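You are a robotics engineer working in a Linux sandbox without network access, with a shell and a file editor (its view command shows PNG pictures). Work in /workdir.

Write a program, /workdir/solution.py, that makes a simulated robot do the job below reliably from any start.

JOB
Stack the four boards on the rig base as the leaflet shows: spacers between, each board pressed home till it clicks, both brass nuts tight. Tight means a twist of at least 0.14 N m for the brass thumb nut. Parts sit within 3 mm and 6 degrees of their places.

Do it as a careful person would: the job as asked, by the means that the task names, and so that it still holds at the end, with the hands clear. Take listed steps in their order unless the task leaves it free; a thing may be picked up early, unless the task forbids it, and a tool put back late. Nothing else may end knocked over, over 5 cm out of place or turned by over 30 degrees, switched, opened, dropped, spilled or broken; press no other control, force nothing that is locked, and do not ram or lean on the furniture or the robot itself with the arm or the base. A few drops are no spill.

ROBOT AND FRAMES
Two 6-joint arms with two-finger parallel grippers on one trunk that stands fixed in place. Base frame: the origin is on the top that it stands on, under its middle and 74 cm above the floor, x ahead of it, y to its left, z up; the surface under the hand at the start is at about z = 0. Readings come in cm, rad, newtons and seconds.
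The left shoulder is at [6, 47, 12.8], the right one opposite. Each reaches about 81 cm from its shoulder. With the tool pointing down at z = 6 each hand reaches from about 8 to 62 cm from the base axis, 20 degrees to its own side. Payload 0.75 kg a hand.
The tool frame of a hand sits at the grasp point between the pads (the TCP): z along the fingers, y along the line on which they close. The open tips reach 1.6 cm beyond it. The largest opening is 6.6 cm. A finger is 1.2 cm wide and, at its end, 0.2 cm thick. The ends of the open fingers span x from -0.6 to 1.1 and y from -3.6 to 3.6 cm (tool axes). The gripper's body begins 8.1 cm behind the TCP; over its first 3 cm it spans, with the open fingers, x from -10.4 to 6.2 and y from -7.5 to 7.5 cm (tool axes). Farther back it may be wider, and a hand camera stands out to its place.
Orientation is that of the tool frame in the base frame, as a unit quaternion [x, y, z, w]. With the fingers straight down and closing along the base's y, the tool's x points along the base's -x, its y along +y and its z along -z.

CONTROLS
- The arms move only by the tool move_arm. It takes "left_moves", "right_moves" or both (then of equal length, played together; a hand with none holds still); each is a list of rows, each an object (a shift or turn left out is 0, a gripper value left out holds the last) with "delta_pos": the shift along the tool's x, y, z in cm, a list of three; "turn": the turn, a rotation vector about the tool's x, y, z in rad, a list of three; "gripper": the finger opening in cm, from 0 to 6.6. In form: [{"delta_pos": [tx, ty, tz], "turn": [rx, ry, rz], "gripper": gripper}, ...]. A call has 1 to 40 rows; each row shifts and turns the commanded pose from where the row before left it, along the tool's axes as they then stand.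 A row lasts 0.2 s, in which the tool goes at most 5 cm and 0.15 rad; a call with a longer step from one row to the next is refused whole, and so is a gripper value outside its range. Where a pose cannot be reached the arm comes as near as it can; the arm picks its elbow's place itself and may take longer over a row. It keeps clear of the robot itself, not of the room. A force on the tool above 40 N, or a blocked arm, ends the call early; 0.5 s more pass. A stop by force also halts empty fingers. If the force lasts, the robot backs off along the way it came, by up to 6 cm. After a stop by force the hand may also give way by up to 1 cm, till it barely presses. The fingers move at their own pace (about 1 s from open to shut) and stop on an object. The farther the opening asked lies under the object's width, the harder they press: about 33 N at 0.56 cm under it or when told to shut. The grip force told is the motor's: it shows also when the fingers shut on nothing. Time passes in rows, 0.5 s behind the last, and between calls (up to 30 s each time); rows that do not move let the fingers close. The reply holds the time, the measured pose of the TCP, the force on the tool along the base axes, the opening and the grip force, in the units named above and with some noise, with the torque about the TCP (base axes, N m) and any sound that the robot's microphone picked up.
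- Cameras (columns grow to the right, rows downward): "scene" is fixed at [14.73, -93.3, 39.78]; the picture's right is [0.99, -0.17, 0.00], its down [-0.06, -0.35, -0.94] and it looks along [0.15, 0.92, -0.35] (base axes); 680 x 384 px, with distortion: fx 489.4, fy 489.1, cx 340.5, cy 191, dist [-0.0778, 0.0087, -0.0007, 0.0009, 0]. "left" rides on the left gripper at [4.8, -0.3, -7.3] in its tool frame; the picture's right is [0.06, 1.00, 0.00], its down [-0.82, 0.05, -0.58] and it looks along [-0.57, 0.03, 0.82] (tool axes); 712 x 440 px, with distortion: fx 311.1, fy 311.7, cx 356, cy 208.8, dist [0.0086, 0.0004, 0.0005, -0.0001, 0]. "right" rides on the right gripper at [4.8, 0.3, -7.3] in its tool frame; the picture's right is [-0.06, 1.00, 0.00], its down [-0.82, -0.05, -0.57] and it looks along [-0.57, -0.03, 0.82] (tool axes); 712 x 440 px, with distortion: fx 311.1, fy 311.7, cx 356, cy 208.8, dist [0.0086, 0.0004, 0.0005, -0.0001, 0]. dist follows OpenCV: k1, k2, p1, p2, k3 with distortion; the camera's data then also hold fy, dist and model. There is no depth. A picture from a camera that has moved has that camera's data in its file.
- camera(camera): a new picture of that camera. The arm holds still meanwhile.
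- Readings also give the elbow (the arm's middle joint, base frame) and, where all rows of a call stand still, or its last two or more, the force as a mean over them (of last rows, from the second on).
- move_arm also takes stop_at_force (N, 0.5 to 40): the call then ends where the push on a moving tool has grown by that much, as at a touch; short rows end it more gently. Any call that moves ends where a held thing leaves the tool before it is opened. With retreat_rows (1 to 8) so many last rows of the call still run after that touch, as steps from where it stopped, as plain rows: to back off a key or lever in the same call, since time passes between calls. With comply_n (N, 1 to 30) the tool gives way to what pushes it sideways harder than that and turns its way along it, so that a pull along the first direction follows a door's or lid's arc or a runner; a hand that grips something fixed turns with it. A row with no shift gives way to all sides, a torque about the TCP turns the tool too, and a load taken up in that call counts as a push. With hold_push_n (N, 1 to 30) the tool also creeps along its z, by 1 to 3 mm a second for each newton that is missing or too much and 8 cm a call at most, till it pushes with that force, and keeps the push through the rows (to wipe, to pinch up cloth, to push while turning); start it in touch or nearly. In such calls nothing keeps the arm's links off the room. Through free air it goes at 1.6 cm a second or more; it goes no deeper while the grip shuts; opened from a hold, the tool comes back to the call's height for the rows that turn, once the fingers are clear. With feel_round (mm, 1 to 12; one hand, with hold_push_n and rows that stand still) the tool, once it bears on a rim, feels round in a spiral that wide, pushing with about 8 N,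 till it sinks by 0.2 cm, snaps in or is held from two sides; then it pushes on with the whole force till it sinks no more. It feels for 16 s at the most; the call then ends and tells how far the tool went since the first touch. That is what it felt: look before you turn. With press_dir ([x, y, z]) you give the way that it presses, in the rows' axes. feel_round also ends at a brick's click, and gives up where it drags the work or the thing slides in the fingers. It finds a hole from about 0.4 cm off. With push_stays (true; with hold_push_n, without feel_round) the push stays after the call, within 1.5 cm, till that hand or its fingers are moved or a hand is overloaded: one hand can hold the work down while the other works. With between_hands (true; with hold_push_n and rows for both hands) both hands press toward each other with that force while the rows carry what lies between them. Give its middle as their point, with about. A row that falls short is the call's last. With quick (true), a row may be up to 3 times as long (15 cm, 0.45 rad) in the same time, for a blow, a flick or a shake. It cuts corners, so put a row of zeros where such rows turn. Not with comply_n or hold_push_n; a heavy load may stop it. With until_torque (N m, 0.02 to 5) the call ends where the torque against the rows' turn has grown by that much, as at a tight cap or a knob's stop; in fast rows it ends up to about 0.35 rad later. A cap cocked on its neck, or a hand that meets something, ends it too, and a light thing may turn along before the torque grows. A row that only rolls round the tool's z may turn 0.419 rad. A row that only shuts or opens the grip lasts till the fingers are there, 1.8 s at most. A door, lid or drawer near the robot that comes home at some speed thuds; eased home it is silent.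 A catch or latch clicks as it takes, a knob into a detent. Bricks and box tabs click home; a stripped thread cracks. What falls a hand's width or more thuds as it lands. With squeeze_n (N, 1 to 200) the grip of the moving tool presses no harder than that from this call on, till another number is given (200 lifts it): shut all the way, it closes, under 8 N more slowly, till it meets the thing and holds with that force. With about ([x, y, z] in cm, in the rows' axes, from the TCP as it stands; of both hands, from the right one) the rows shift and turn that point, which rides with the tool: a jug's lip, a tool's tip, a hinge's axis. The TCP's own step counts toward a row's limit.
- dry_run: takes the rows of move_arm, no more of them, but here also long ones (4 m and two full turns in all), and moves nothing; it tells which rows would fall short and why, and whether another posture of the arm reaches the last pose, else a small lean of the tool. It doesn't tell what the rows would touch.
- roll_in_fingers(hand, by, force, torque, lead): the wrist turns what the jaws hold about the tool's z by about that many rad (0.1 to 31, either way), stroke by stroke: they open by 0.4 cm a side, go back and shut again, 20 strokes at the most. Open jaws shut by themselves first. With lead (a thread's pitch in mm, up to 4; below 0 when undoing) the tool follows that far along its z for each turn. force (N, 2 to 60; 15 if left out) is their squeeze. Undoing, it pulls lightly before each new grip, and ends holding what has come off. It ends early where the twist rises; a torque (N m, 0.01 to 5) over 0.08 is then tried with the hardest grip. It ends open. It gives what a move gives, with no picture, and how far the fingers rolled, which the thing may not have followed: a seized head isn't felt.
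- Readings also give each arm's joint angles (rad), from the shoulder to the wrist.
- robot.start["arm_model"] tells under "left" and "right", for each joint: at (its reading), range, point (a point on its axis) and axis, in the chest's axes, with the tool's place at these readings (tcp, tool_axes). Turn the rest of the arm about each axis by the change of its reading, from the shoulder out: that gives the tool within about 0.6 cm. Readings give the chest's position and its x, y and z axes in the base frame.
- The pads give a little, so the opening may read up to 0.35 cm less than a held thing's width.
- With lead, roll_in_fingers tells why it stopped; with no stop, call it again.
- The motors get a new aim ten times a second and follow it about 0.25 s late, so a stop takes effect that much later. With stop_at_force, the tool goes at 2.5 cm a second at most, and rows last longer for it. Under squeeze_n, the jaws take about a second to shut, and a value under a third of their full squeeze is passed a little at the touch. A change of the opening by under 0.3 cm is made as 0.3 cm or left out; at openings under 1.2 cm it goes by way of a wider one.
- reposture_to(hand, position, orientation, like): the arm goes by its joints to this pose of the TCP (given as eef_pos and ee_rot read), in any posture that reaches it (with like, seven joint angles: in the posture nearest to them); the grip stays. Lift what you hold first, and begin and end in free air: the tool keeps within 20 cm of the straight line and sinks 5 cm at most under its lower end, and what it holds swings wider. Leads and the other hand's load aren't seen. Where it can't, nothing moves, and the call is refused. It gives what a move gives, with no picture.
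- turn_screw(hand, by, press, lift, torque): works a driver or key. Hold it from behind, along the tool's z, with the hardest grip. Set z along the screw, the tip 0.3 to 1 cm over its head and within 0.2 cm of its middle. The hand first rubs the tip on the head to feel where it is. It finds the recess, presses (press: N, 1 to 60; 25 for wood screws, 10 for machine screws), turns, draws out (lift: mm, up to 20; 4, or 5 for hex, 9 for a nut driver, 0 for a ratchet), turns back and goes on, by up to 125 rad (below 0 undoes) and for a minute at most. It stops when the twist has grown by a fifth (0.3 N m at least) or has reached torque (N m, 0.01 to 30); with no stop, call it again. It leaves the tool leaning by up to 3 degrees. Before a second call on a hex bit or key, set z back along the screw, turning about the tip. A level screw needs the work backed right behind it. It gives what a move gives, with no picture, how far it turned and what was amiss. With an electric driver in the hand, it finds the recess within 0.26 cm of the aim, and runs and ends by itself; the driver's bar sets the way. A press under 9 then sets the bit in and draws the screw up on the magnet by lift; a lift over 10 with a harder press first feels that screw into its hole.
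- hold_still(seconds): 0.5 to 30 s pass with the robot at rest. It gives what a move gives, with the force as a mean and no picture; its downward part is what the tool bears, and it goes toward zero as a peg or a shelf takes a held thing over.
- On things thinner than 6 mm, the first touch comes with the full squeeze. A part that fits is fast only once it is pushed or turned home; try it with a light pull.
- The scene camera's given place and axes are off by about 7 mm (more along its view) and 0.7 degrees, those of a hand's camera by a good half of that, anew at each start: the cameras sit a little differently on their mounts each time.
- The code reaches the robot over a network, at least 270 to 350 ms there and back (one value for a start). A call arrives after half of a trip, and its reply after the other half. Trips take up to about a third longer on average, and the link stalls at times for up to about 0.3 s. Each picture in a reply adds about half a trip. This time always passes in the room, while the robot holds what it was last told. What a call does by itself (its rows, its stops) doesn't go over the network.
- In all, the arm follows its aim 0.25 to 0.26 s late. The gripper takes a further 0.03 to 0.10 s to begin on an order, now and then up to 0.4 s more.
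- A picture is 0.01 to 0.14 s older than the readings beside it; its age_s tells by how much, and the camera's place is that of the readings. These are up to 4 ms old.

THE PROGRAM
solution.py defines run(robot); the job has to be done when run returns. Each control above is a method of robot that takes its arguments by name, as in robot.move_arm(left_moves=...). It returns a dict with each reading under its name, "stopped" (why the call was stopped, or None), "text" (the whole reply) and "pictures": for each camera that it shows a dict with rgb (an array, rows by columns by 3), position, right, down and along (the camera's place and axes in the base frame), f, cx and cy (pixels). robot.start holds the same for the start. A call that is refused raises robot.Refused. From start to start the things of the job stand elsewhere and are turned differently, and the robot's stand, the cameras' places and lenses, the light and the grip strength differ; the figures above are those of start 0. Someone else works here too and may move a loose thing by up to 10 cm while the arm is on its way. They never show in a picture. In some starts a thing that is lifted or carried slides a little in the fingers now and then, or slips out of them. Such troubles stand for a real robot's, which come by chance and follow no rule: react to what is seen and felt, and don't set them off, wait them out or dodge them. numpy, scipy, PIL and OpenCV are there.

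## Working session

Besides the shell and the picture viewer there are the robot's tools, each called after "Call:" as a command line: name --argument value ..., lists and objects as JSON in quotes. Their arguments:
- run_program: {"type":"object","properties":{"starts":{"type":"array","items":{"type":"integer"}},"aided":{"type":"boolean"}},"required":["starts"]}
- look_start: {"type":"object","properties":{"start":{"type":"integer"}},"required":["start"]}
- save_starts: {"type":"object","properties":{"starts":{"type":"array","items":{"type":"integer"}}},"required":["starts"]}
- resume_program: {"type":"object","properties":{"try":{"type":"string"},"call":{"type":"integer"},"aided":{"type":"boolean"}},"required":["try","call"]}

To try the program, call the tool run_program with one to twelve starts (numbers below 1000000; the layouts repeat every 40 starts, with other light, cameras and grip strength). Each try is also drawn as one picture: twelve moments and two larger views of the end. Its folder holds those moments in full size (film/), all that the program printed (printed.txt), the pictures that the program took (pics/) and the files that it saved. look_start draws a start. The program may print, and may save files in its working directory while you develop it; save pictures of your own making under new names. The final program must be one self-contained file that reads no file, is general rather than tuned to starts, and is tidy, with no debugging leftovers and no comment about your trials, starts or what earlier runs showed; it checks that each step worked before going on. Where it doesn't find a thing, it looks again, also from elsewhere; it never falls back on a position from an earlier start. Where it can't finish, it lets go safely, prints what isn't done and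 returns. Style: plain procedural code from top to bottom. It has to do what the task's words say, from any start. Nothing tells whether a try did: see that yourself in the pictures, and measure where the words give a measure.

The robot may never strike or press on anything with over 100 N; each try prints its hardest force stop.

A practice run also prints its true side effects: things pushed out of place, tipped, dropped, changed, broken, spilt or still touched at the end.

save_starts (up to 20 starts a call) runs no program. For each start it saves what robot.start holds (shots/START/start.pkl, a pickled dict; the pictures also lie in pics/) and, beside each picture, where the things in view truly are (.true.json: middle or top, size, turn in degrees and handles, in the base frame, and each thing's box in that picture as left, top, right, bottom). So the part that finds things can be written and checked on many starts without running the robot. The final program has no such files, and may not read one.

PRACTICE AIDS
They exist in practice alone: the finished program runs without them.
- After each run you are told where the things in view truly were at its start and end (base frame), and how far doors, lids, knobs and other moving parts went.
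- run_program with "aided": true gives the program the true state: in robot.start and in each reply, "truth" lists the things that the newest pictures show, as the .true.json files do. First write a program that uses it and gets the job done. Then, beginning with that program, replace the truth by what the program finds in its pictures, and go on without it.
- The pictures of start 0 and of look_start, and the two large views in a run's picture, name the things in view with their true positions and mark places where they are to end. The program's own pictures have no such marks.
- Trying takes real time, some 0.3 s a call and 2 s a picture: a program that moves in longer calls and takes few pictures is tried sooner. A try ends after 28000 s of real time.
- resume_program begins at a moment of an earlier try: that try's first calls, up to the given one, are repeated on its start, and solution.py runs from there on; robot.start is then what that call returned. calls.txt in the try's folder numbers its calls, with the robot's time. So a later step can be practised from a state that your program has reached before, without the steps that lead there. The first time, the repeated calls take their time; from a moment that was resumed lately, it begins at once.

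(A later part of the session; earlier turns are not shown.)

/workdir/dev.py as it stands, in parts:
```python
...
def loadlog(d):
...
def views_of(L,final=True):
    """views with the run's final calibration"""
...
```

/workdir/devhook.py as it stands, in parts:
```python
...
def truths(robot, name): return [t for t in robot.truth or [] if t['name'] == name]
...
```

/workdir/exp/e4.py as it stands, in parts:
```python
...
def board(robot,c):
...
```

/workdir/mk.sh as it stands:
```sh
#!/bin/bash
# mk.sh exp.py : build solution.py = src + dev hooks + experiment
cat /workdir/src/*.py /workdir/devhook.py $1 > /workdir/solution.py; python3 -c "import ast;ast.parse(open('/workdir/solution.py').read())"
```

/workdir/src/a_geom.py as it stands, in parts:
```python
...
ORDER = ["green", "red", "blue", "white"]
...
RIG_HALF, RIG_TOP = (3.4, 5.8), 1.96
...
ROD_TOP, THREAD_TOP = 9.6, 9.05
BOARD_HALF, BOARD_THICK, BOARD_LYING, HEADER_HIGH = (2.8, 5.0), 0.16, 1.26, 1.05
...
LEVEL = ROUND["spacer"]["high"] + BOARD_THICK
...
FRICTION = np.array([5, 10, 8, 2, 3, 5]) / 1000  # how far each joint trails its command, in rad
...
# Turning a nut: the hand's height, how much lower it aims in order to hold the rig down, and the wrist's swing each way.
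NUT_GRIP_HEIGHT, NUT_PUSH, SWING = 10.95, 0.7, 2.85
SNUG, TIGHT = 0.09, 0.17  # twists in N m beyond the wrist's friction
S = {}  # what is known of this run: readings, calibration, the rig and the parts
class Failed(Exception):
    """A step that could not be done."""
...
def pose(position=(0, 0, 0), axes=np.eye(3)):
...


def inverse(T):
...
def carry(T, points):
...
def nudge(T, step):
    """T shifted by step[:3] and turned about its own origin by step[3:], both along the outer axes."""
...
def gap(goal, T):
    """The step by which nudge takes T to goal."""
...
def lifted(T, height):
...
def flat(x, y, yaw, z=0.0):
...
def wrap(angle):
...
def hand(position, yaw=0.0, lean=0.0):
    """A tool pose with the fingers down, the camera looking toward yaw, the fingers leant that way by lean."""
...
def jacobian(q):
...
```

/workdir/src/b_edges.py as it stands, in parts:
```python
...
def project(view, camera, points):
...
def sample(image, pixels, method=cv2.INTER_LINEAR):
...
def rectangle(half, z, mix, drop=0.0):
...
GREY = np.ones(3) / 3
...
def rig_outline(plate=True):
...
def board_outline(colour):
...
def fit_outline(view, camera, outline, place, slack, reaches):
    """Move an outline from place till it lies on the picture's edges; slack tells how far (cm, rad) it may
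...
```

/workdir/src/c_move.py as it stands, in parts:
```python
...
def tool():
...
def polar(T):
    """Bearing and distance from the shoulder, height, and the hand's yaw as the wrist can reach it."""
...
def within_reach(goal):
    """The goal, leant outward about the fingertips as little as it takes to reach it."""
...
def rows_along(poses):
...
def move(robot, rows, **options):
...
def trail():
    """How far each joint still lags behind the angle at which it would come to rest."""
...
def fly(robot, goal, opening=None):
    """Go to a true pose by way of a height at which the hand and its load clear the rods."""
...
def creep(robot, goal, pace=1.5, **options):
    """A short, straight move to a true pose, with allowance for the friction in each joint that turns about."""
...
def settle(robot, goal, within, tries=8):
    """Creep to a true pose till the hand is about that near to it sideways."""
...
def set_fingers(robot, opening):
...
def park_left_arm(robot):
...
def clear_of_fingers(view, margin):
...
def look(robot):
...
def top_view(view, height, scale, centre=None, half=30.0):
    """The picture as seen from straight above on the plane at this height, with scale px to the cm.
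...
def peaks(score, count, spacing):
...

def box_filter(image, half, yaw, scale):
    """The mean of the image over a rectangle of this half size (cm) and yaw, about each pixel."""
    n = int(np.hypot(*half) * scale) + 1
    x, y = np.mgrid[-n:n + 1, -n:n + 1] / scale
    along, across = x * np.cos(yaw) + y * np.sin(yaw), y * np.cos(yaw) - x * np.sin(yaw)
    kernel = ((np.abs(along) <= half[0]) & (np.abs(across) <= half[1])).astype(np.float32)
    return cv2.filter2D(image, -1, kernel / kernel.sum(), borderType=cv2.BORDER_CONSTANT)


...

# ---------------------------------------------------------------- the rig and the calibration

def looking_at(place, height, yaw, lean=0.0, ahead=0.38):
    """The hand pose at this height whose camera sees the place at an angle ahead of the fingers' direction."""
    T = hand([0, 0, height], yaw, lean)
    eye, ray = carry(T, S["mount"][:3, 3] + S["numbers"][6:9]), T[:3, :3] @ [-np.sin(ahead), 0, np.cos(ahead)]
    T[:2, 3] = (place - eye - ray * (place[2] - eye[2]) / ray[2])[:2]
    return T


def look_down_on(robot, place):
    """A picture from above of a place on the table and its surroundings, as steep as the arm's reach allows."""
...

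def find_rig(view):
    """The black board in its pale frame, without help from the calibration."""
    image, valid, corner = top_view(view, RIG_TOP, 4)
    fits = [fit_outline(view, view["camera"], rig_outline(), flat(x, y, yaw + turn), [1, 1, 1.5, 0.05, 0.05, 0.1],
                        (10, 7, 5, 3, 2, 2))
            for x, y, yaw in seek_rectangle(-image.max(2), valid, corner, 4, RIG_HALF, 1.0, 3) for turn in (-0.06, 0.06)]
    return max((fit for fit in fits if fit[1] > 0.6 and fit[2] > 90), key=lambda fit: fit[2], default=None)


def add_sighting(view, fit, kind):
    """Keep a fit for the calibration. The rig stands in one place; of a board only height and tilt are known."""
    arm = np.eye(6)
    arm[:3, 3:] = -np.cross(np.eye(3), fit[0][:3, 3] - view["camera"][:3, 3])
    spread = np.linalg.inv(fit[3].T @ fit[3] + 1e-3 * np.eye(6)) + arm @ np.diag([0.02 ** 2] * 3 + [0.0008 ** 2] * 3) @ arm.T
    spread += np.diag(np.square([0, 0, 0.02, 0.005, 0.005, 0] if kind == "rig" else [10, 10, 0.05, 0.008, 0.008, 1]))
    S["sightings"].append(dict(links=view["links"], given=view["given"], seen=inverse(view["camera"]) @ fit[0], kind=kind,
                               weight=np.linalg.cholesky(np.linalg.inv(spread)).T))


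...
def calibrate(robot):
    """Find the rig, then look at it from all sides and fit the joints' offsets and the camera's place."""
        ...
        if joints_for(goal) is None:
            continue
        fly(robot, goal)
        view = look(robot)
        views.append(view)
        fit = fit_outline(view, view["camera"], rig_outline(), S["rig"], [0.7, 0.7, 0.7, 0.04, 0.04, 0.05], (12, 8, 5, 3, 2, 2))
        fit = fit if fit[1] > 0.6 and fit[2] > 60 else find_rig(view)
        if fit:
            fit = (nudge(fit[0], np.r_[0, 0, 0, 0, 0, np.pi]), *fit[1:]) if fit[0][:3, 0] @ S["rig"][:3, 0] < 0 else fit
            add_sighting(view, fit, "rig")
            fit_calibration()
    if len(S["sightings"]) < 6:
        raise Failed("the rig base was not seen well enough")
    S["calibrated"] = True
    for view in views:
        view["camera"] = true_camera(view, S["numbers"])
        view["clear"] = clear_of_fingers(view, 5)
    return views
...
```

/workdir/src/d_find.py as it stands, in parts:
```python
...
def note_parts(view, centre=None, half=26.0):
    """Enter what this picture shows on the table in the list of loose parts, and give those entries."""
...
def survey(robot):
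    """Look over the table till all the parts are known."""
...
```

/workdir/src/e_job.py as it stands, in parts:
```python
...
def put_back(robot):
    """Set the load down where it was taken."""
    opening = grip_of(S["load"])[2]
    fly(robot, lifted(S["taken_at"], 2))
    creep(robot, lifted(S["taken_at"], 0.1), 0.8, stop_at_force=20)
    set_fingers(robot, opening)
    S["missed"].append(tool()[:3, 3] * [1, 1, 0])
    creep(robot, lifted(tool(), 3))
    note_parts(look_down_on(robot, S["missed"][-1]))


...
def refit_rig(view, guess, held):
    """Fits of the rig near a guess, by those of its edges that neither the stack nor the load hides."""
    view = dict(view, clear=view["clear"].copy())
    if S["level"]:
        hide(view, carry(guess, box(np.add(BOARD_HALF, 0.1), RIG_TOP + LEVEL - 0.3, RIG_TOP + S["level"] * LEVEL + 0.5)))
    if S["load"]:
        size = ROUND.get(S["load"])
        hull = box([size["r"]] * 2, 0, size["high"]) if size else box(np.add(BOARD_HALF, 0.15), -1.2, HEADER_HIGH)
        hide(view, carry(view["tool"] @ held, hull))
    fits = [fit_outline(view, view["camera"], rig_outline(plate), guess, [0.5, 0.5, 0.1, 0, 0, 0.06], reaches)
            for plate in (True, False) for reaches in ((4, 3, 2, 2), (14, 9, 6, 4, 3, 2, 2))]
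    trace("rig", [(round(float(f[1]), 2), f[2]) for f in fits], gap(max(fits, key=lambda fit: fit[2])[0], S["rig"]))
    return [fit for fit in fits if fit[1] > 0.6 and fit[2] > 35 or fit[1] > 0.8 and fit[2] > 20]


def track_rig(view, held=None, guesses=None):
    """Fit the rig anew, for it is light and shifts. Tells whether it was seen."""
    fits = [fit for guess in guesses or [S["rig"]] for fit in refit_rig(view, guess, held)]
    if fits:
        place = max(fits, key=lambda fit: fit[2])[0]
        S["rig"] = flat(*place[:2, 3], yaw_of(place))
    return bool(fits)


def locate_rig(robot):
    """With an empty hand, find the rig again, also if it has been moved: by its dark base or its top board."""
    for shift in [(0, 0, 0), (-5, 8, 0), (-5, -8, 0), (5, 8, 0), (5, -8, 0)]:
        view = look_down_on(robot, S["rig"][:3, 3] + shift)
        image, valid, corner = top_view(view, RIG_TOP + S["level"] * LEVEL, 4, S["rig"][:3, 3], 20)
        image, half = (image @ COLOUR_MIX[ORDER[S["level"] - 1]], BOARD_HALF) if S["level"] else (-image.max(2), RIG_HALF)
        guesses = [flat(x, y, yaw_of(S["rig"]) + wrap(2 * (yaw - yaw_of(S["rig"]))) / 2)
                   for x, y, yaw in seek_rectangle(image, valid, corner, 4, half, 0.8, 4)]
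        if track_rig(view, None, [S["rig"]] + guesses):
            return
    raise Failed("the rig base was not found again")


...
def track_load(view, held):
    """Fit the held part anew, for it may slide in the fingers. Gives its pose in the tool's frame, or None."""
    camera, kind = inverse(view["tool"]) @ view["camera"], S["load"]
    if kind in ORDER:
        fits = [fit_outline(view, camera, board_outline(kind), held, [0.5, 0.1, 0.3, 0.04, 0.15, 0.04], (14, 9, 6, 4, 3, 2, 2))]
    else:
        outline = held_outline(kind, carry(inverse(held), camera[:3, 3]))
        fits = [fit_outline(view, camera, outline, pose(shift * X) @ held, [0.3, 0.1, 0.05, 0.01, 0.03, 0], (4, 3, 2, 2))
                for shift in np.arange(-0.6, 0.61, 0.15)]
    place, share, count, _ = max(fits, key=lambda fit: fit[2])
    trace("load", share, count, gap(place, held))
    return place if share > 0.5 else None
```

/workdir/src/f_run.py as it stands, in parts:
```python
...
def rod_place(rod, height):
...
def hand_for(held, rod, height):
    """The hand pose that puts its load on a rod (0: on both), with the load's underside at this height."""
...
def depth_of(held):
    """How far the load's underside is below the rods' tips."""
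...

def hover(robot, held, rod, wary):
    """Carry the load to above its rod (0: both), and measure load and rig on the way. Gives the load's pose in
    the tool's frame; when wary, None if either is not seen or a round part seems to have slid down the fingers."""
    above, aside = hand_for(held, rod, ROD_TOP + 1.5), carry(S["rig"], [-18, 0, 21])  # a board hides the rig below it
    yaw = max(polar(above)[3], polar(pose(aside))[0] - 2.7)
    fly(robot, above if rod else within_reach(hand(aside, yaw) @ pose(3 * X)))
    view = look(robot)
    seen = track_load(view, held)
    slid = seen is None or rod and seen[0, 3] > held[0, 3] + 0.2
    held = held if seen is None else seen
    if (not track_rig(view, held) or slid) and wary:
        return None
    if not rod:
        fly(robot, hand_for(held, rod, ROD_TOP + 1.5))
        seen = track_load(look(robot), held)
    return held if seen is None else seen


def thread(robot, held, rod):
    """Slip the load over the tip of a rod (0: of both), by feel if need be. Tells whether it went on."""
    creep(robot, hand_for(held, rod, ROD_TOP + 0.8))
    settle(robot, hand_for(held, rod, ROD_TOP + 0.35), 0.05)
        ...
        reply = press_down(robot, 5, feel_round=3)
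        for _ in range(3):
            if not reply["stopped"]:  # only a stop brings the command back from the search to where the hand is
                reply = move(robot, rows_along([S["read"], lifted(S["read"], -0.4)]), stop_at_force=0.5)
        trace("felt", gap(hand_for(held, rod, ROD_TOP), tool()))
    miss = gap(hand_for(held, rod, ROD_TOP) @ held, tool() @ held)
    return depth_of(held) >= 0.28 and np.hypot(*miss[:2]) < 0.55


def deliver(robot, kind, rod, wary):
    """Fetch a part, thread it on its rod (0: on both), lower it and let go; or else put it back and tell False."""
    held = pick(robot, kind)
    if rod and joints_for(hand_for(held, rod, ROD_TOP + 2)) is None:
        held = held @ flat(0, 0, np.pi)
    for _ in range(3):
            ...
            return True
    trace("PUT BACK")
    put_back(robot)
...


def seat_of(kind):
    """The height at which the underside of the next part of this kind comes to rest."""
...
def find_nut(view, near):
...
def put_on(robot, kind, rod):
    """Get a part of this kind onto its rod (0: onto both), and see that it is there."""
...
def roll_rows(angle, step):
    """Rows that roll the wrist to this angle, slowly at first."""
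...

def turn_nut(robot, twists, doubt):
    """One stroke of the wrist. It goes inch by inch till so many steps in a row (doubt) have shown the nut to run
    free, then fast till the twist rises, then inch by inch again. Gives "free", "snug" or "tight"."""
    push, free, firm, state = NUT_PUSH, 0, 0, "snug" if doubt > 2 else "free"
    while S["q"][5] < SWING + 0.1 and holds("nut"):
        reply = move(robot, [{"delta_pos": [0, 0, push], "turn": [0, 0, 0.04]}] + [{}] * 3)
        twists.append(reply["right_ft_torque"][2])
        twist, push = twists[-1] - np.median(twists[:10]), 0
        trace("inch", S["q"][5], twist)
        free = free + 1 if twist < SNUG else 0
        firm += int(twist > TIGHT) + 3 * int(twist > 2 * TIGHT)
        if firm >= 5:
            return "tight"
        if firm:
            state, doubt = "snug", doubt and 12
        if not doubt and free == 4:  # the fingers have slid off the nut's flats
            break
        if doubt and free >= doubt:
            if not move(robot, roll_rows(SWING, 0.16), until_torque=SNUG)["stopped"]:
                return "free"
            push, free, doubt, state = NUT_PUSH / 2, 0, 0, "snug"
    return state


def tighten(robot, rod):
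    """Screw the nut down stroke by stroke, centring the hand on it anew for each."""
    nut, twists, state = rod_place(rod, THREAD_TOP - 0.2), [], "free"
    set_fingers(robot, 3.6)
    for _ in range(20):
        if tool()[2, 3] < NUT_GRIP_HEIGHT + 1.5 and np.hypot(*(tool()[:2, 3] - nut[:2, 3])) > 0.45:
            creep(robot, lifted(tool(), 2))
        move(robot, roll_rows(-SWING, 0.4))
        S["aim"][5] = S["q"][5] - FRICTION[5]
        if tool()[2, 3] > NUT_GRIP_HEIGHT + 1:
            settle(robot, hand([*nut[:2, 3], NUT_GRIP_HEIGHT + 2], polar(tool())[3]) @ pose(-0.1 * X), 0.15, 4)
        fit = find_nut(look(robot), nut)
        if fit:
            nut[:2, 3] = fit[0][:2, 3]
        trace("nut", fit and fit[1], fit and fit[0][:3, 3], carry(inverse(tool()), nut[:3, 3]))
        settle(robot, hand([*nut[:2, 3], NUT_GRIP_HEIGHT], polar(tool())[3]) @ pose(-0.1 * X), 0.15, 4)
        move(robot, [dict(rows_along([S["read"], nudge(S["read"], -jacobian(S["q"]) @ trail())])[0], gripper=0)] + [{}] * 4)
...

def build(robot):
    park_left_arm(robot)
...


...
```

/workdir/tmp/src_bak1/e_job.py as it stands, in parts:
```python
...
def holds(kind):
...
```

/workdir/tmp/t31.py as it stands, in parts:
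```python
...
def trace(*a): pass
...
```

View /workdir/tmp/o.png

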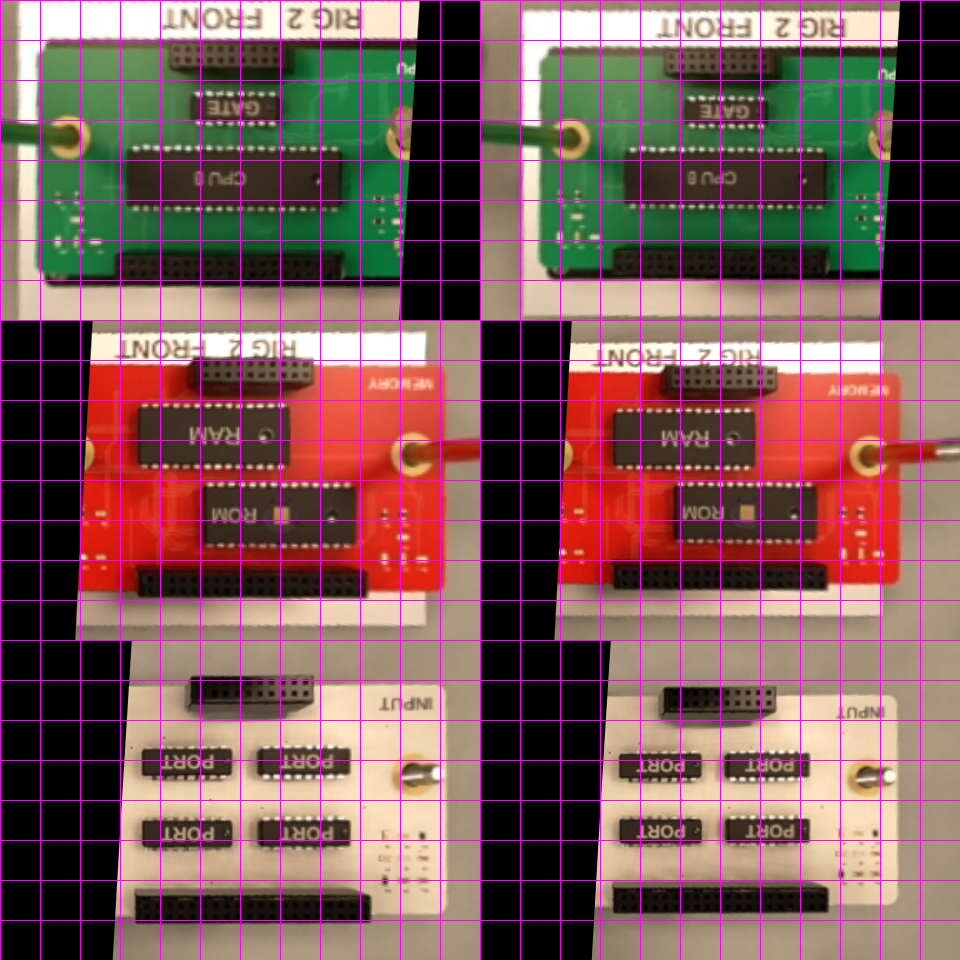

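```bash
cd /workdir; python3 - <<'EOF'
p='src/c_move.py'; s=open(p).read()
a=s.index('def box_filter('); b=s.index('# ---------------------------------------------------------------- the rig and the calibration')
s=s[:a]+'''def inside(x, y, half):
    return (np.abs(x) <= half[0]) & (np.abs(y) <= half[1])


def base_pattern(x, y):
    """Where the bare rig is bright (1) and dark (-1): the pale frame round the black board."""
    return inside(x, y, np.add(RIG_HALF, 1)) - 2 * inside(x, y, RIG_HALF)


def board_pattern(x, y):
    """Where any of the boards is bright (1) and dark (-1): its bare ends and corners, and its two headers."""
    headers = inside(x - 2.5, y, (0.3, 2.7)) | inside(x + 2.5, y, (0.3, 1.4))
    return 1 * (inside(x, y, BOARD_HALF) & (np.abs(y) > np.where(x < -2, 1.6, 3))) - headers


def seek_pattern(view, pattern, height, count):
    """The likeliest places (x, y, yaw) of a pattern that lies at this height."""
    scale, yaws, scores = 4, np.radians(np.arange(-180, 180, 7.5)), []
    image, valid, corner = top_view(view, height, scale)
    both = np.dstack([np.log(12 + image.max(2)) * valid, valid]).astype(np.float32)
    x, y = np.mgrid[-8 * scale:8 * scale + 1, -8 * scale:8 * scale + 1] / scale
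    for yaw in yaws:
        signs = pattern(x * np.cos(yaw) + y * np.sin(yaw), y * np.cos(yaw) - x * np.sin(yaw))
        bright, dark = (cv2.filter2D(both, -1, (signs == s) / (signs == s).sum(), borderType=cv2.BORDER_CONSTANT) for s in (1, -1))
        contrast = bright[..., 0] / (bright[..., 1] + 1e-3) - dark[..., 0] / (dark[..., 1] + 1e-3)
        scores.append(contrast * np.clip(2 * np.minimum(bright[..., 1], dark[..., 1]) - 0.7, 0, 1))
    return [(*(corner + top / scale), yaws[np.argmax([score[tuple(top)] for score in scores])])
            for top in peaks(np.max(scores, 0), count, 2 * scale + 1)]


'''+s[b:]
a=s.index('def find_rig('); b=s.index('def add_sighting(')
s=s[:a]+'''def find_rig(view):
    """The bare rig, without help from the calibration. Its front faces the robot."""
    fits = [fit_outline(view, view["camera"], rig_outline(), flat(x, y, wrap(2 * yaw) / 2 + turn), [1, 1, 1.5, 0.05, 0.05, 0.1],
                        (10, 7, 5, 3, 2, 2))
            for x, y, yaw in seek_pattern(view, base_pattern, RIG_TOP, 4) for turn in (-0.06, 0.06)]
    return max((fit for fit in fits if fit[1] > 0.6 and fit[2] > 90), key=lambda fit: fit[2], default=None)


'''+s[b:]
open(p,'w').write(s)

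p='src/e_job.py'; s=open(p).read()
a=s.index('        image, valid, corner = top_view(view, RIG_TOP + S["level"] * LEVEL'); b=s.index('        if track_rig(view, None')
s=s[:a]+'''        if S["level"]:
            guesses = [flat(*found) for found in seek_pattern(view, board_pattern, RIG_TOP + S["level"] * LEVEL + 0.6, 8)]
        else:
            guesses = [flat(x, y, wrap(2 * yaw) / 2) for x, y, yaw in seek_pattern(view, base_pattern, RIG_TOP, 4)]
'''+s[b:]
open(p,'w').write(s)
EOF
cat > tmp/t40.py <<'EOF'
import sys,glob; sys.path.insert(0,'/workdir')
from dev import *
import dev; dev.trace=lambda *a:None
from multiprocessing import Pool
def one(d):
    L=loadlog(d); V=views_of(L,final=False); out=[]
    S.update(V[0]['S']); V[0]['clear']=clear_of_fingers(V[0],22); f=find_rig(V[0]); out.append('first %s'%(f and (round(f[1],2),f[2]),))
    for v in V:
        S.update(v['S'])
        if not S['calibrated'] or S['load'] or v['tool'][2,3]<17: continue
        tr=[t for e in L if e[0]=='call' and e[1]<=v['n'] for t in e[4].get('truth',[]) if t['name']=='rig base'][-1]
        true=S.get('own',np.eye(4))@flat(*tr['centre'][:2],np.radians(tr['yaw']+90))
        h=RIG_TOP+S['level']*LEVEL
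        c=sample(v['clear'],project(v,v['camera'],carry(true,rectangle(BOARD_HALF,h,GREY)[:,:3])),cv2.INTER_NEAREST).mean()
        if c<.7 or not S['level']: continue
        g=[flat(*f) for f in seek_pattern(v,board_pattern,h+.6,8)]
        k=[i for i,x in enumerate(g) if np.linalg.norm(gap(x,true)[:2])<1.2]
        ok=track_rig(v,None,g)
        out.append('%d L%d vis%.1f rank%s %s %s'%(v['n'],S['level'],c,k,ok,(gap(S['rig'],true)*[10,10,10,57,57,57])[[0,1,5]].round(0) if ok else ''))
    return d,out
with Pool(8) as p:
    for d,o in p.map(one,sorted(glob.glob('runs/021_*'))): print(d[9:],'; '.join(o))
EOF
time python3 tmp/t40.py | cut -c1-700
```

```text
start14 first (np.float64(0.88), 196); 290 L3 vis1.0 rank[0] True [-2.  1.  0.]; 404 L4 vis0.8 rank[0] True [-2.  1. -0.]
start17 first (np.float64(0.97), 182)
start18 first (np.float64(0.97), 184)
start19 first (np.float64(0.86), 148)
start2 first (np.float64(0.88), 196)
start25 first None; 319 L3 vis1.0 rank[0] True [ 1. -5. -1.]
start27 first (np.float64(0.94), 159); 304 L4 vis0.9 rank[0] True [ 7. -5. -1.]
start32 first (np.float64(0.98), 213); 381 L4 vis0.8 rank[0] True [0. 5. 1.]; 385 L4 vis0.8 rank[0] True [0. 5. 1.]; 389 L4 vis0.8 rank[0] True [0. 5. 1.]
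start35 first (np.float64(0.84), 189); 291 L3 vis1.0 rank[0] True [ 0. -0.  0.]; 471 L4 vis1.0 rank[0] True [-0. -0. -0.]; 486 L4 vis1.0 rank[0] True [ 0. -0. -0.]; 492 L4 vis1.0 rank[0] True [ 0. -0. -0.]
start4 first (np.float64(0.84), 146); 397 L4 vis0.9 rank[0] True [ 4. -6. -0.]; 401 L4 vis0.9 rank[0] True [ 4. -6. -0.]; 405 L4 vis0.9 rank[0] True [ 4. -6. -0.]
start5 first (np.float64(0.79), 170)
start9 first (np.float64(0.88), 196); 295 L4 vis0.8 rank[6] False ; 376 L4 vis0.8 rank[5] True [  5.  -4. 178.]
real	0m16.598s
user	0m27.809s
sys	0m4.051s
```

```bash
cd /workdir; python3 - <<'EOF'
p='src/c_move.py'; s=open(p).read()
s=s.replace('''            fit = (nudge(fit[0], np.r_[0, 0, 0, 0, 0, np.pi]), *fit[1:]) if fit[0][:3, 0] @ S["rig"][:3, 0] < 0 else fit
''','')
s=s.replace('''    """The bare rig, without help from the calibration. Its front faces the robot."""
    fits = [fit_outline(view, view["camera"], rig_outline(), flat(x, y, wrap(2 * yaw) / 2 + turn), [1, 1, 1.5, 0.05, 0.05, 0.1],
                        (10, 7, 5, 3, 2, 2))
            for x, y, yaw in seek_pattern(view, base_pattern, RIG_TOP, 4) for turn in (-0.06, 0.06)]
''','''    """The bare rig, without help from the calibration."""
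    fits = [fit_outline(view, view["camera"], rig_outline(), guess @ flat(0, 0, turn), [1, 1, 1.5, 0.05, 0.05, 0.1], (10, 7, 5, 3, 2, 2))
            for guess in guess_rig(view) for turn in (-0.06, 0.06)]
''')
s=s.replace('''def find_rig(view):''','''def guess_rig(view):
    """Rough poses of the rig, by its top board if it has one. The bare rig has its front toward the robot."""
    if S["level"]:
        return [flat(*found) for found in seek_pattern(view, board_pattern, stack_top() + 0.6, 2)]
    return [flat(x, y, wrap(2 * yaw) / 2) for x, y, yaw in seek_pattern(view, base_pattern, RIG_TOP, 4)]


def find_rig(view):''')
s=s.replace('''def looking_at(''','''def stack_top():
    return RIG_TOP + S["level"] * LEVEL


def looking_at(''')
open(p,'w').write(s)

p='src/e_job.py'; s=open(p).read()
a=s.index('        view = look_down_on(robot, S["rig"][:3, 3] + shift)'); b=s.index('            return\n    raise Failed("the rig base was not found again")')
s=s[:a]+'''        view = look_down_on(robot, carry(S["rig"], stack_top() * Z) + shift)
        if track_rig(view, None, guess_rig(view)):
'''+s[b:]
s=s.replace('''def track_rig(view, held=None, guesses=None):''','''def track_rig(view, held=None, guesses=()):''').replace('for guess in guesses or [S["rig"]] for','for guess in [S["rig"], *guesses] for')
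s=s.replace('RIG_TOP + S["level"] * LEVEL + 0.5','stack_top() + 0.5')
s=s.replace('''        fits = [fit_outline(view, camera, board_outline(kind), held, [0.5, 0.1, 0.3, 0.04, 0.15, 0.04], (14, 9, 6, 4, 3, 2, 2))]
''','''        guesses = [nudge(held, np.r_[0, 0, sink, 0, tilt, 0]) for sink in (0, 0.5) for tilt in (0, -0.13, 0.13, -0.26, 0.26)]
        fits = [fit_outline(view, camera, board_outline(kind), guess, [0.5, 0.1, 0.3, 0.04, 0.1, 0.04], reaches)
                for guess in guesses for reaches in ((4, 3, 2, 2), (12, 8, 5, 3, 2, 2))]
''')
s=s.replace('''    fly(robot, lifted(S["taken_at"], 2))
    creep(robot, lifted(S["taken_at"], 0.1), 0.8''','''    fly(robot, lifted(S["taken_at"], 3))
    creep(robot, lifted(S["taken_at"], 0.1), 0.8''')
open(p,'w').write(s)
p='src/f_run.py'; s=open(p).read()
s=s.replace('RIG_TOP + S["level"] * LEVEL','stack_top()')
open(p,'w').write(s)
EOF
cat > tmp/t41.py <<'EOF'
import sys,glob; sys.path.insert(0,'/workdir')
from dev import *
import dev
TR=[]
dev.trace=lambda *a:TR.append(a)
from multiprocessing import Pool
def one(d):
    L=loadlog(d); V=views_of(L,final=False); out=[]
    held=None
    for i,v in enumerate(V):
        S.update(v['S'])
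        if v['tag']=='hover' and S['load'] in ORDER:
            if V[i-1]['tag']!='hover':
                w=V[i-1]; S.update(w['S']); seen=note_parts(w,[p for p in S['parts'] if p['kind']==v['S']['load']][0]['place'][:3,3],12); S.update(v['S'])
                held=inverse(S['taken_at'])@[p for p in seen if p['kind']==S['load']][0]['place']; held[1,3]=0; h0=held
            t=time.time(); s=track_load(v,held); a=TR[-1]
            out.append('%s %d %.2f %d %s'%(S['load'][0],v['n'],a[1],a[2],(a[3]*[10,10,10,57,57,57]).round(0).astype(int)))
    return d,out
with Pool(8) as p:
    for d,o in p.map(one,sorted(glob.glob('runs/021_*'))): print(d[9:],'; '.join(x for x in o if x[0]=='w' or float(x.split()[2])<.8))
EOF
time python3 tmp/t41.py | cut -c1-400
```

```text
start14 w 282 0.72 72 [-1  0 10  0 -1  0]; w 301 0.62 62 [0 0 0 0 0 0]; w 303 0.86 86 [ 0  0 -1 -1  0  0]
start17 w 295 0.71 63 [ 1  1 -1  0  0  0]; w 297 0.88 78 [ 1  1 -1  0  0  0]
start18 w 267 0.64 54 [0 0 0 0 0 0]; w 269 0.84 71 [ 0  0 -1  0  0  0]
start19 
start2 w 296 0.65 57 [-2  0  0  1 -1  0]; w 298 0.78 69 [-2  0 -1  0  0  0]
start25 w 311 0.48 52 [-6  2  7  1 -4  1]; w 336 0.69 71 [ 0  1 -1  0  0  0]; w 338 0.66 68 [ 0  1 -1 -1  0  0]
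start27 w 284 0.65 67 [ 1  0 -1  0  0  0]; w 286 0.67 68 [ 1  0 -1  1  0 -1]
start32 w 277 0.68 69 [0 1 0 0 0 1]; w 279 0.89 91 [0 1 0 0 0 1]
start35 g 81 0.72 64 [1 1 1 0 0 0]; r 148 0.76 71 [ 1  1 -1  0 -1  0]; w 283 0.46 51 [-1  1  5  0 -2  0]; w 303 0.50 52 [ 0  1  3  0 -1  0]; w 305 0.80 85 [ 0  1  3  0 -1 -1]
start4 w 292 0.65 53 [ 0 -1 -1  0  0  0]; w 294 0.85 69 [ 0 -1 -1  0  0  0]
start5 g 87 0.72 65 [-1 -1  0  0  0  0]; w 282 0.77 62 [1 0 0 0 0 0]; w 284 0.78 63 [ 1  0  0 -1  0  0]
start9 w 274 0.65 54 [ 0  1 -1  0  0  0]; w 276 0.78 65 [ 0  1 -1  0  0  0]
real	0m25.604s
user	0m47.107s
sys	0m3.150s
```

```bash
cd /workdir; python3 - <<'EOF'
p='src/e_job.py'; s=open(p).read()
s=s.replace('''Gives its pose in the tool's frame, or None."""
    camera, kind''','''Gives its pose in the tool's frame, and whether it was seen."""
    camera, kind''')
s=s.replace("    return place if share > 0.5 else None\n","    return (place, True) if share > 0.45 else (held, False)\n")
open(p,'w').write(s)

p='src/f_run.py'; s=open(p).read()
a=s.index('def hover('); b=s.index('def thread(')
s=s[:a]+'''def hover(robot, held, rod):
    """Carry the load to above its rod (0: both), and measure load and rig on the way. Gives the load's pose in the
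    tool's frame, and whether all looks well: both were seen, and a round part has not slid down the fingers."""
    if not rod:  # a board hides the rig below it
        aside = carry(S["rig"], [-18, 0, 21])
        yaw = max(polar(hand_for(held, rod, ROD_TOP))[3], polar(pose(aside))[0] - 2.7)
        fly(robot, within_reach(hand(aside, yaw) @ pose(3 * X)))
        view = look(robot)
        held, _ = track_load(view, held)
        well = track_rig(view, held)
    fly(robot, hand_for(held, rod, ROD_TOP + 1.5))
    view = look(robot)
    now, seen = track_load(view, held)
    if rod:
        well = track_rig(view, now) and now[0, 3] < held[0, 3] + 0.2
    return now, seen and well


'''+s[b:]
s=s.replace('''    miss = gap(hand_for(held, rod, ROD_TOP) @ held, tool() @ held)
    return depth_of(held) >= 0.28 and np.hypot(*miss[:2]) < 0.55
''','''    miss = gap(hand_for(held, rod, ROD_TOP) @ held, tool() @ held)
    if depth_of(held) < 0.28 or np.hypot(*miss[:2]) > 0.55:
        return False
    if rod:
        return True
    now, _ = track_load(look(robot), held)  # a board that only one rod has entered tilts between the fingers
    return abs(gap(now, held)[4]) < 0.06
''')
a=s.index('    for _ in range(3):\n        held = hover('); b=s.index('    trace("PUT BACK")')
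s=s[:a]+'''    held, well = hover(robot, held, rod)
    if (well or not wary) and thread(robot, held, rod):
        if kind != "nut":
            creep(robot, hand_for(held, rod, seat_of(kind) + (0.1 if rod else 0.4)))
        trace("seated", gap(hand_for(held, rod, seat_of(kind)), tool()))
        if depth_of(held) > ROD_TOP - seat_of(kind) - 1.1:
            return True
'''+s[b:]

a=s.index('def turn_nut('); b=s.index('def build(')
s=s[:a]+'''def turn_nut(robot, twists, doubt):
    """One stroke of the wrist. It goes inch by inch till so many steps in a row (doubt) have shown the nut to run
    free, then fast till the twist rises, then inch by inch again. Gives "free", "snug" or "tight"."""
    free, firm, state = 0, 0, "snug" if doubt > 2 else "free"
    push = dict(hold_push_n=S["hold"])
    while S["q"][5] < SWING + 0.1 and holds("nut"):
        reply = move(robot, [{"turn": [0, 0, 0.04]}] + [{}] * 3, **push)
        twists.append(reply["right_ft_torque"][2])
        twist = twists[-1] - np.median(twists[:10])
        trace("inch", S["q"][5], twist, tool()[2, 3])
        free = free + 1 if twist < SNUG else 0
        firm += int(twist > TIGHT) + 3 * int(twist > 2 * TIGHT)
        if firm >= 5:
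            return "tight"
        if firm:
            state, doubt = "snug", doubt and 12
        if not doubt and free == 4:  # the fingers have slid off the nut's flats
            break
        if doubt and free >= doubt:
            if not move(robot, roll_rows(SWING, 0.16), until_torque=SNUG, **push)["stopped"]:
                return "free"
            free, doubt, state = 0, 0, "snug"
    return state


def tighten(robot, rod):
    """Screw the nut down stroke by stroke. For each the hand rolls back above the nut and centres on it anew."""
    nut, twists, state = rod_place(rod, THREAD_TOP - 0.1), [], "free"
    set_fingers(robot, 3.8)
    for _ in range(20):
        move(robot, roll_rows(-SWING, 0.4))
        S["aim"][5] = S["q"][5] - FRICTION[5]
        over_nut = lambda height: hand(nut[:3, 3] + height * Z, polar(tool())[3]) @ pose(-0.1 * X)
        settle(robot, over_nut(NUT_GRIP + 1.8), 0.2, 4)
        fit = find_nut(look(robot), nut)
        trace("nut", fit and fit[1], fit and fit[0][:3, 3], carry(inverse(tool()), nut[:3, 3]))
        if fit:
            nut[:2, 3] = fit[0][:2, 3]
        settle(robot, over_nut(NUT_GRIP), 0.15, 4)
        move(robot, [dict(rows_along([S["read"], nudge(S["read"], -jacobian(S["q"]) @ trail())])[0], gripper=0)] + [{}] * 4)
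        trace("grip", S["opening"], carry(inverse(tool()), nut[:3, 3]), tool()[2, 3])
        gripped = holds("nut")
        if gripped:
            state = turn_nut(robot, twists, 12 if state == "snug" else 2)
            nut[2, 3] = max(nut[2, 3] - 0.06, stack_top())
        trace("rolled", state, S["q"][5], S["opening"], carry(inverse(tool()), nut[:3, 3]), tool()[2, 3], truths(robot, 'rig base') and truths(robot, 'rig base')[0]['yaw'])
        move(robot, [{"delta_pos": [0, 0, -NUT_PUSH * gripped]}, {"gripper": 3.8}])
        S["aim"] = S["q"].copy()
        creep(robot, lifted(tool(), 2))
        if state == "tight":
            return
        if not gripped:
            locate_rig(robot)
            nut = rod_place(rod, nut[2, 3])
            fly(robot, hand(nut[:3, 3] + 5 * Z), 3.8)
    raise Failed("a nut did not get tight")


'''+s[b:]
open(p,'w').write(s)
p='src/a_geom.py'; s=open(p).read()
s=s.replace('NUT_GRIP_HEIGHT, NUT_PUSH, SWING = 10.95, 0.7, 2.85','NUT_GRIP, NUT_PUSH, SWING = 2.4, 0.7, 2.85')
open(p,'w').write(s)
EOF
cat > exp/e12.py <<'EOF'

def build(robot):
    park_left_arm(robot)
    for view in calibrate(robot): note_parts(view)
    survey(robot)
    for rod, hold in ((-1, 6), (1, 10)):
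        S['hold'] = hold
        put_on(robot, "nut", rod)
        tighten(robot, rod)
EOF
sed -i 's/nut\[2, 3\] - 0.06, stack_top())/nut[2, 3] - 0.06, THREAD_TOP - 0.45)/' src/f_run.py; ./mk.sh exp/e12.py
```

```text
(no output)
```

Call:
run_program --starts '[2,4,35,19,17,8]' --aided true

```text
start 2: the program ran to its end; ended at 531 s after 235 calls; force stops 0; side effects: none; picture: runs/022_start2/film.png
truly, at the start (base frame, cm): nylon spacer middle [24.0, -14.7, 0.8], turned -81.0 degrees; nylon spacer middle [28.7, -31.6, 0.8], turned -103.0 degrees; nylon spacer middle [25.3, -11.4, 0.8], turned -74.0 degrees; nylon spacer middle [20.9, -33.0, 0.8], turned -113.0 degrees; nylon spacer middle [37.9, -10.4, 0.8], turned -63.0 degrees; nylon spacer middle [16.4, -27.5, 0.8], turned -91.0 degrees; nylon spacer middle [18.1, -11.4, 0.8], turned -66.0 degrees; nylon spacer middle [17.5, -42.5, 0.8], turned 17.0 degrees; green rig board middle [46.6, -40.4, 1.1], turned -90.0 degrees; red rig board middle [33.5, -2.8, 1.1], turned -94.0 degrees; blue rig board middle [37.1, -37.3, 1.1], turned -59.0 degrees; white rig board middle [45.0, -6.4, 1.1], turned 110.0 degrees; brass thumb nut middle [20.9, -19.1, 0.9], turned 61.0 degrees; brass thumb nut middle [22.5, -24.2, 0.9], turned -100.0 degrees; red tray middle [28.3, 11.4, 1.3], turned -90.0 degrees; thumb nut middle [28.0, 21.8, 11.4], turned -90.0 degrees
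truly, at the end (base frame, cm): nylon spacer middle [24.0, -14.7, 0.8], turned -81.0 degrees; nylon spacer middle [28.7, -31.6, 0.8], turned -103.0 degrees; nylon spacer middle [25.3, -11.4, 0.8], turned -74.0 degrees; nylon spacer middle [20.9, -33.0, 0.8], turned -113.0 degrees; nylon spacer middle [37.9, -10.4, 0.8], turned -63.0 degrees; nylon spacer middle [16.4, -27.5, 0.8], turned -91.0 degrees; nylon spacer middle [18.1, -11.4, 0.8], turned -66.0 degrees; nylon spacer middle [17.5, -42.5, 0.8], turned 17.0 degrees; green rig board middle [46.6, -40.4, 1.1], turned -90.0 degrees; red rig board middle [33.5, -2.8, 1.1], turned -94.0 degrees; blue rig board middle [37.1, -37.3, 1.1], turned -59.0 degrees; white rig board middle [45.0, -6.4, 1.1], turned 110.0 degrees; brass thumb nut middle [34.9, -17.6, 9.5], turned -3.0 degrees; brass thumb nut middle [34.6, -26.0, 9.5], turned -170.0 degrees; rig base middle [35.4, -21.9, 4.8], turned -92.0 degrees; thumb nut middle [28.0, 36.2, 11.4], turned -90.0 degrees

start 4: the program ran to its end; ended at 494 s after 224 calls; force stops 0; side effects: none; picture: runs/022_start4/film.png
truly, at the start (base frame, cm): nylon spacer middle [21.6, -20.3, 0.8], turned -58.0 degrees; nylon spacer middle [29.7, -41.2, 0.8], turned -119.0 degrees; nylon spacer middle [27.5, -19.4, 0.8], turned -74.0 degrees; nylon spacer middle [26.5, -36.5, 0.8], turned -71.0 degrees; nylon spacer middle [24.2, -12.3, 0.8], turned -93.0 degrees; nylon spacer middle [37.9, -50.5, 0.8], turned -113.0 degrees; nylon spacer middle [38.0, 0.5, 0.8], turned 108.0 degrees; nylon spacer middle [29.1, -48.1, 0.8], turned 179.0 degrees; green rig board middle [45.9, -43.7, 1.1], turned -97.0 degrees; red rig board middle [35.0, -10.4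, 1.1], turned -106.0 degrees; blue rig board middle [36.0, -41.8, 1.1], turned -86.0 degrees; white rig board middle [46.5, -13.7, 1.1], turned -95.0 degrees; brass thumb nut middle [27.4, -25.2, 0.9], turned -106.0 degrees; brass thumb nut middle [22.6, -25.3, 0.9], turned -77.0 degrees; thumb nut middle [28.0, 31.2, 11.4], turned -90.0 degrees; card stand middle [27.0, 39.0, 2.2], turned -90.0 degrees
truly, at the end (base frame, cm): nylon spacer middle [21.6, -20.3, 0.8], turned -58.0 degrees; nylon spacer middle [29.7, -41.2, 0.8], turned -119.0 degrees; nylon spacer middle [27.5, -19.4, 0.8], turned -74.0 degrees; nylon spacer middle [26.5, -36.5, 0.8], turned -71.0 degrees; nylon spacer middle [24.2, -12.3, 0.8], turned -93.0 degrees; nylon spacer middle [37.9, -50.5, 0.8], turned -113.0 degrees; nylon spacer middle [38.0, 0.5, 0.8], turned 108.0 degrees; nylon spacer middle [29.1, -48.1, 0.8], turned 179.0 degrees; green rig board middle [45.9, -43.7, 1.1], turned -97.0 degrees; red rig board middle [35.0, -10.4, 1.1], turned -106.0 degrees; blue rig board middle [36.0, -41.8, 1.1], turned -86.0 degrees; white rig board middle [46.5, -13.7, 1.1], turned -95.0 degrees; brass thumb nut middle [34.8, -31.1, 9.5], turned -105.0 degrees; brass thumb nut middle [34.9, -22.7, 9.5], turned -138.0 degrees; rig base middle [35.5, -26.9, 4.8], turned -90.0 degrees; cage lid middle [28.0, 24.0, 11.5], turned -90.0 degrees

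start 35: the program ran to its end; ended at 579 s after 270 calls; force stops 0; side effects: none; picture: runs/022_start35/film.png
truly, at the start (base frame, cm): nylon spacer middle [26.6, -22.5, 0.8], turned -83.0 degrees; nylon spacer middle [25.0, -26.0, 0.8], turned -108.0 degrees; nylon spacer middle [24.2, -9.8, 0.8], turned -119.0 degrees; nylon spacer middle [26.8, -30.7, 0.8], turned -115.0 degrees; nylon spacer middle [16.6, -9.2, 0.8], turned -60.0 degrees; nylon spacer middle [26.2, -38.9, 0.8], turned -158.0 degrees; nylon spacer middle [22.0, 0.4, 0.8], turned -92.0 degrees; nylon spacer middle [17.1, -36.5, 0.8], turned -85.0 degrees; green rig board middle [43.9, -39.4, 1.1], turned -142.0 degrees; red rig board middle [35.0, -7.2, 1.1], turned -114.0 degrees; blue rig board middle [32.5, -38.3, 1.1], turned -92.0 degrees; white rig board middle [45.3, -16.8, 1.1], turned -91.0 degrees; brass thumb nut middle [27.1, -18.7, 0.9], turned -96.0 degrees; brass thumb nut middle [19.8, -26.2, 0.9], turned 83.0 degrees; thumb nut middle [28.0, 36.2, 11.4], turned -90.0 degrees; cage lid middle [28.0, 29.0, 11.5], turned -90.0 degrees
truly, at the end (base frame, cm): nylon spacer middle [26.6, -22.5, 0.8], turned -83.0 degrees; nylon spacer middle [25.0, -26.0, 0.8], turned -108.0 degrees; nylon spacer middle [24.2, -9.8, 0.8], turned -119.0 degrees; nylon spacer middle [26.8, -30.7, 0.8], turned -115.0 degrees; nylon spacer middle [16.6, -9.2, 0.8], turned -60.0 degrees; nylon spacer middle [26.2, -38.9, 0.8], turned -158.0 degrees; nylon spacer middle [22.0, 0.4, 0.8], turned -92.0 degrees; nylon spacer middle [17.1, -36.5, 0.8], turned -85.0 degrees; green rig board middle [43.9, -39.4, 1.1], turned -142.0 degrees; red rig board middle [35.0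, -7.2, 1.1], turned -114.0 degrees; blue rig board middle [32.5, -38.3, 1.1], turned -92.0 degrees; white rig board middle [45.3, -16.8, 1.1], turned -91.0 degrees; brass thumb nut middle [34.8, -26.0, 9.5], turned -90.0 degrees; brass thumb nut middle [34.9, -17.6, 9.5], turned 26.0 degrees; rig base middle [35.4, -21.8, 4.8], turned -91.0 degrees; thumb nut middle [28.0, 36.2, 11.4], turned -90.0 degrees

start 19: the program ran to its end; ended at 567 s after 252 calls; force stops 0; side effects: none; picture: runs/022_start19/film.png
truly, at the start (base frame, cm): nylon spacer middle [27.8, -11.2, 0.8], turned -114.0 degrees; nylon spacer middle [17.4, -16.7, 0.8], turned 83.0 degrees; nylon spacer middle [16.5, -6.1, 0.8], turned -78.0 degrees; nylon spacer middle [34.1, -22.1, 0.8], turned -97.0 degrees; nylon spacer middle [22.7, 3.7, 0.8], turned -57.0 degrees; nylon spacer middle [23.1, -28.1, 0.8], turned -66.0 degrees; nylon spacer middle [20.0, -0.6, 0.8], turned -52.0 degrees; nylon spacer middle [24.9, -36.1, 0.8], turned 76.0 degrees; green rig board middle [42.1, -26.7, 1.1], turned -91.0 degrees; red rig board middle [32.9, 4.9, 1.1], turned -86.0 degrees; blue rig board middle [33.8, -31.4, 1.1], turned -79.0 degrees; white rig board middle [41.1, 4.6, 1.1], turned -89.0 degrees; brass thumb nut middle [23.1, -14.5, 0.9], turned -114.0 degrees; brass thumb nut middle [18.4, -11.7, 0.9], turned 1.0 degrees; rig base middle [35.5, -12.0, 4.8], turned -90.0 degrees; black cartridge middle [27.0, -57.6, 0.9], turned -84.0 degrees
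truly, at the end (base frame, cm): nylon spacer middle [27.8, -11.2, 0.8], turned -114.0 degrees; nylon spacer middle [17.4, -16.7, 0.8], turned 83.0 degrees; nylon spacer middle [16.5, -6.1, 0.8], turned -78.0 degrees; nylon spacer middle [34.1, -22.1, 0.8], turned -97.0 degrees; nylon spacer middle [22.7, 3.7, 0.8], turned -57.0 degrees; nylon spacer middle [23.1, -28.1, 0.8], turned -66.0 degrees; nylon spacer middle [20.0, -0.6, 0.8], turned -52.0 degrees; nylon spacer middle [24.9, -36.1, 0.8], turned 76.0 degrees; green rig board middle [42.1, -26.7, 1.1], turned -91.0 degrees; red rig board middle [32.9, 4.9, 1.1], turned -86.0 degrees; blue rig board middle [33.8, -31.4, 1.1], turned -79.0 degrees; white rig board middle [41.1, 4.6, 1.1], turned -89.0 degrees; brass thumb nut middle [34.1, -15.8, 9.5], turned -155.0 degrees; brass thumb nut middle [34.7, -7.4, 9.5], turned -72.0 degrees; rig base middle [35.0, -11.6, 4.8], turned -94.0 degrees; cage lid middle [28.0, 39.0, 11.5], turned -90.0 degrees

start 17: the program ran to its end; ended at 578 s after 256 calls; force stops 0; side effects: none; picture: runs/022_start17/film.png
truly, at the start (base frame, cm): nylon spacer middle [22.3, -27.7, 0.8], turned -97.0 degrees; nylon spacer middle [14.6, -31.3, 0.8], turned -101.0 degrees; nylon spacer middle [18.1, -16.9, 0.8], turned -100.0 degrees; nylon spacer middle [17.5, -37.5, 0.8], turned -60.0 degrees; nylon spacer middle [20.8, -8.6, 0.8], turned -68.0 degrees; nylon spacer middle [21.9, -31.5, 0.8], turned -57.0 degrees; nylon spacer middle [19.4, -4.6, 0.8], turned -100.0 degrees; nylon spacer middle [18.1, -52.2, 0.8], turned -121.0 degrees; green rig board middle [38.9, -43.7, 1.1], turned 152.0 degrees; red rig board middle [27.4, -11.7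, 1.1], turned -105.0 degrees; blue rig board middle [27.7, -42.2, 1.1], turned -91.0 degrees; white rig board middle [40.8, -7.3, 1.1], turned -109.0 degrees; brass thumb nut middle [17.0, -22.8, 0.9], turned -61.0 degrees; brass thumb nut middle [21.8, -23.1, 0.9], turned 82.0 degrees; thumb nut middle [23.0, 31.2, 11.4], turned -90.0 degrees; rig base middle [30.5, -27.0, 4.8], turned -90.0 degrees
truly, at the end (base frame, cm): nylon spacer middle [22.3, -27.7, 0.8], turned -97.0 degrees; nylon spacer middle [14.6, -31.3, 0.8], turned -101.0 degrees; nylon spacer middle [18.1, -16.9, 0.8], turned -100.0 degrees; nylon spacer middle [17.5, -37.5, 0.8], turned -60.0 degrees; nylon spacer middle [20.8, -8.6, 0.8], turned -68.0 degrees; nylon spacer middle [21.9, -31.5, 0.8], turned -57.0 degrees; nylon spacer middle [19.4, -4.6, 0.8], turned -100.0 degrees; nylon spacer middle [18.1, -52.2, 0.8], turned -121.0 degrees; green rig board middle [38.9, -43.7, 1.1], turned 152.0 degrees; red rig board middle [27.4, -11.7, 1.1], turned -105.0 degrees; blue rig board middle [27.7, -42.2, 1.1], turned -91.0 degrees; white rig board middle [40.8, -7.3, 1.1], turned -109.0 degrees; brass thumb nut middle [29.9, -22.5, 9.5], turned -135.0 degrees; brass thumb nut middle [29.7, -30.9, 9.5], turned 78.0 degrees; rig base middle [30.4, -26.7, 4.8], turned -91.0 degrees; thumb nut middle [23.0, 31.2, 11.4], turned -90.0 degrees

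start 8: the program ran to its end; ended at 677 s after 323 calls; force stops 0; side effects: none; picture: runs/022_start8/film.png
truly, at the start (base frame, cm): nylon spacer middle [24.5, -22.5, 0.8], turned -121.0 degrees; nylon spacer middle [29.0, -42.3, 0.8], turned -101.0 degrees; nylon spacer middle [26.8, -7.2, 0.8], turned -128.0 degrees; green rig board middle [45.8, -34.1, 1.1], turned -89.0 degrees; red rig board middle [32.6, -11.1, 1.1], turned -97.0 degrees; blue rig board middle [35.7, -42.1, 1.1], turned -90.0 degrees; white rig board middle [46.8, -16.0, 1.1], turned -85.0 degrees; brass thumb nut middle [25.9, -26.6, 0.9], turned -74.0 degrees; brass thumb nut middle [21.4, -28.2, 0.9], turned 152.0 degrees; thumb nut middle [28.0, 31.2, 11.4], turned -90.0 degrees; card stand middle [27.0, 39.0, 2.2], turned -90.0 degrees; cage lid middle [28.0, 24.0, 11.5], turned -90.0 degrees; rig base middle [35.5, -27.0, 4.8], turned -90.0 degrees; card cage middle [28.0, 24.0, 5.8], turned -90.0 degrees; thumb nut middle [28.0, 16.8, 11.4], turned -90.0 degrees; leaflet middle [64.0, 24.0, 13.3], turned -90.0 degrees
truly, at the end (base frame, cm): nylon spacer middle [24.5, -22.5, 0.8], turned -121.0 degrees; nylon spacer middle [29.0, -42.3, 0.8], turned -101.0 degrees; nylon spacer middle [16.9, -19.2, 0.8], turned -83.0 degrees; nylon spacer middle [12.8, -17.5, 0.8], turned -77.0 degrees; nylon spacer middle [26.8, -7.2, 0.8], turned -128.0 degrees; green rig board middle [45.8, -34.1, 1.1], turned -89.0 degrees; red rig board middle [32.6, -11.1, 1.1], turned -97.0 degrees; blue rig board middle [35.7, -42.1, 1.1], turned -90.0 degrees; white rig board middle [46.8, -16.0, 1.1], turned -85.0 degrees; brass thumb nut middle [34.8, -31.0, 9.5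], turned -88.0 degrees; brass thumb nut middle [34.4, -22.6, 9.5], turned 103.0 degrees; rig base middle [35.2, -26.8, 4.8], turned -87.0 degrees; thumb nut middle [28.0, 31.2, 11.4], turned -90.0 degrees; card stand middle [27.0, 39.0, 2.2], turned -90.0 degrees; leaflet middle [63.0, -30.9, 13.3], turned -92.0 degrees; cage lid middle [28.0, 24.0, 11.5], turned -90.0 degrees
```

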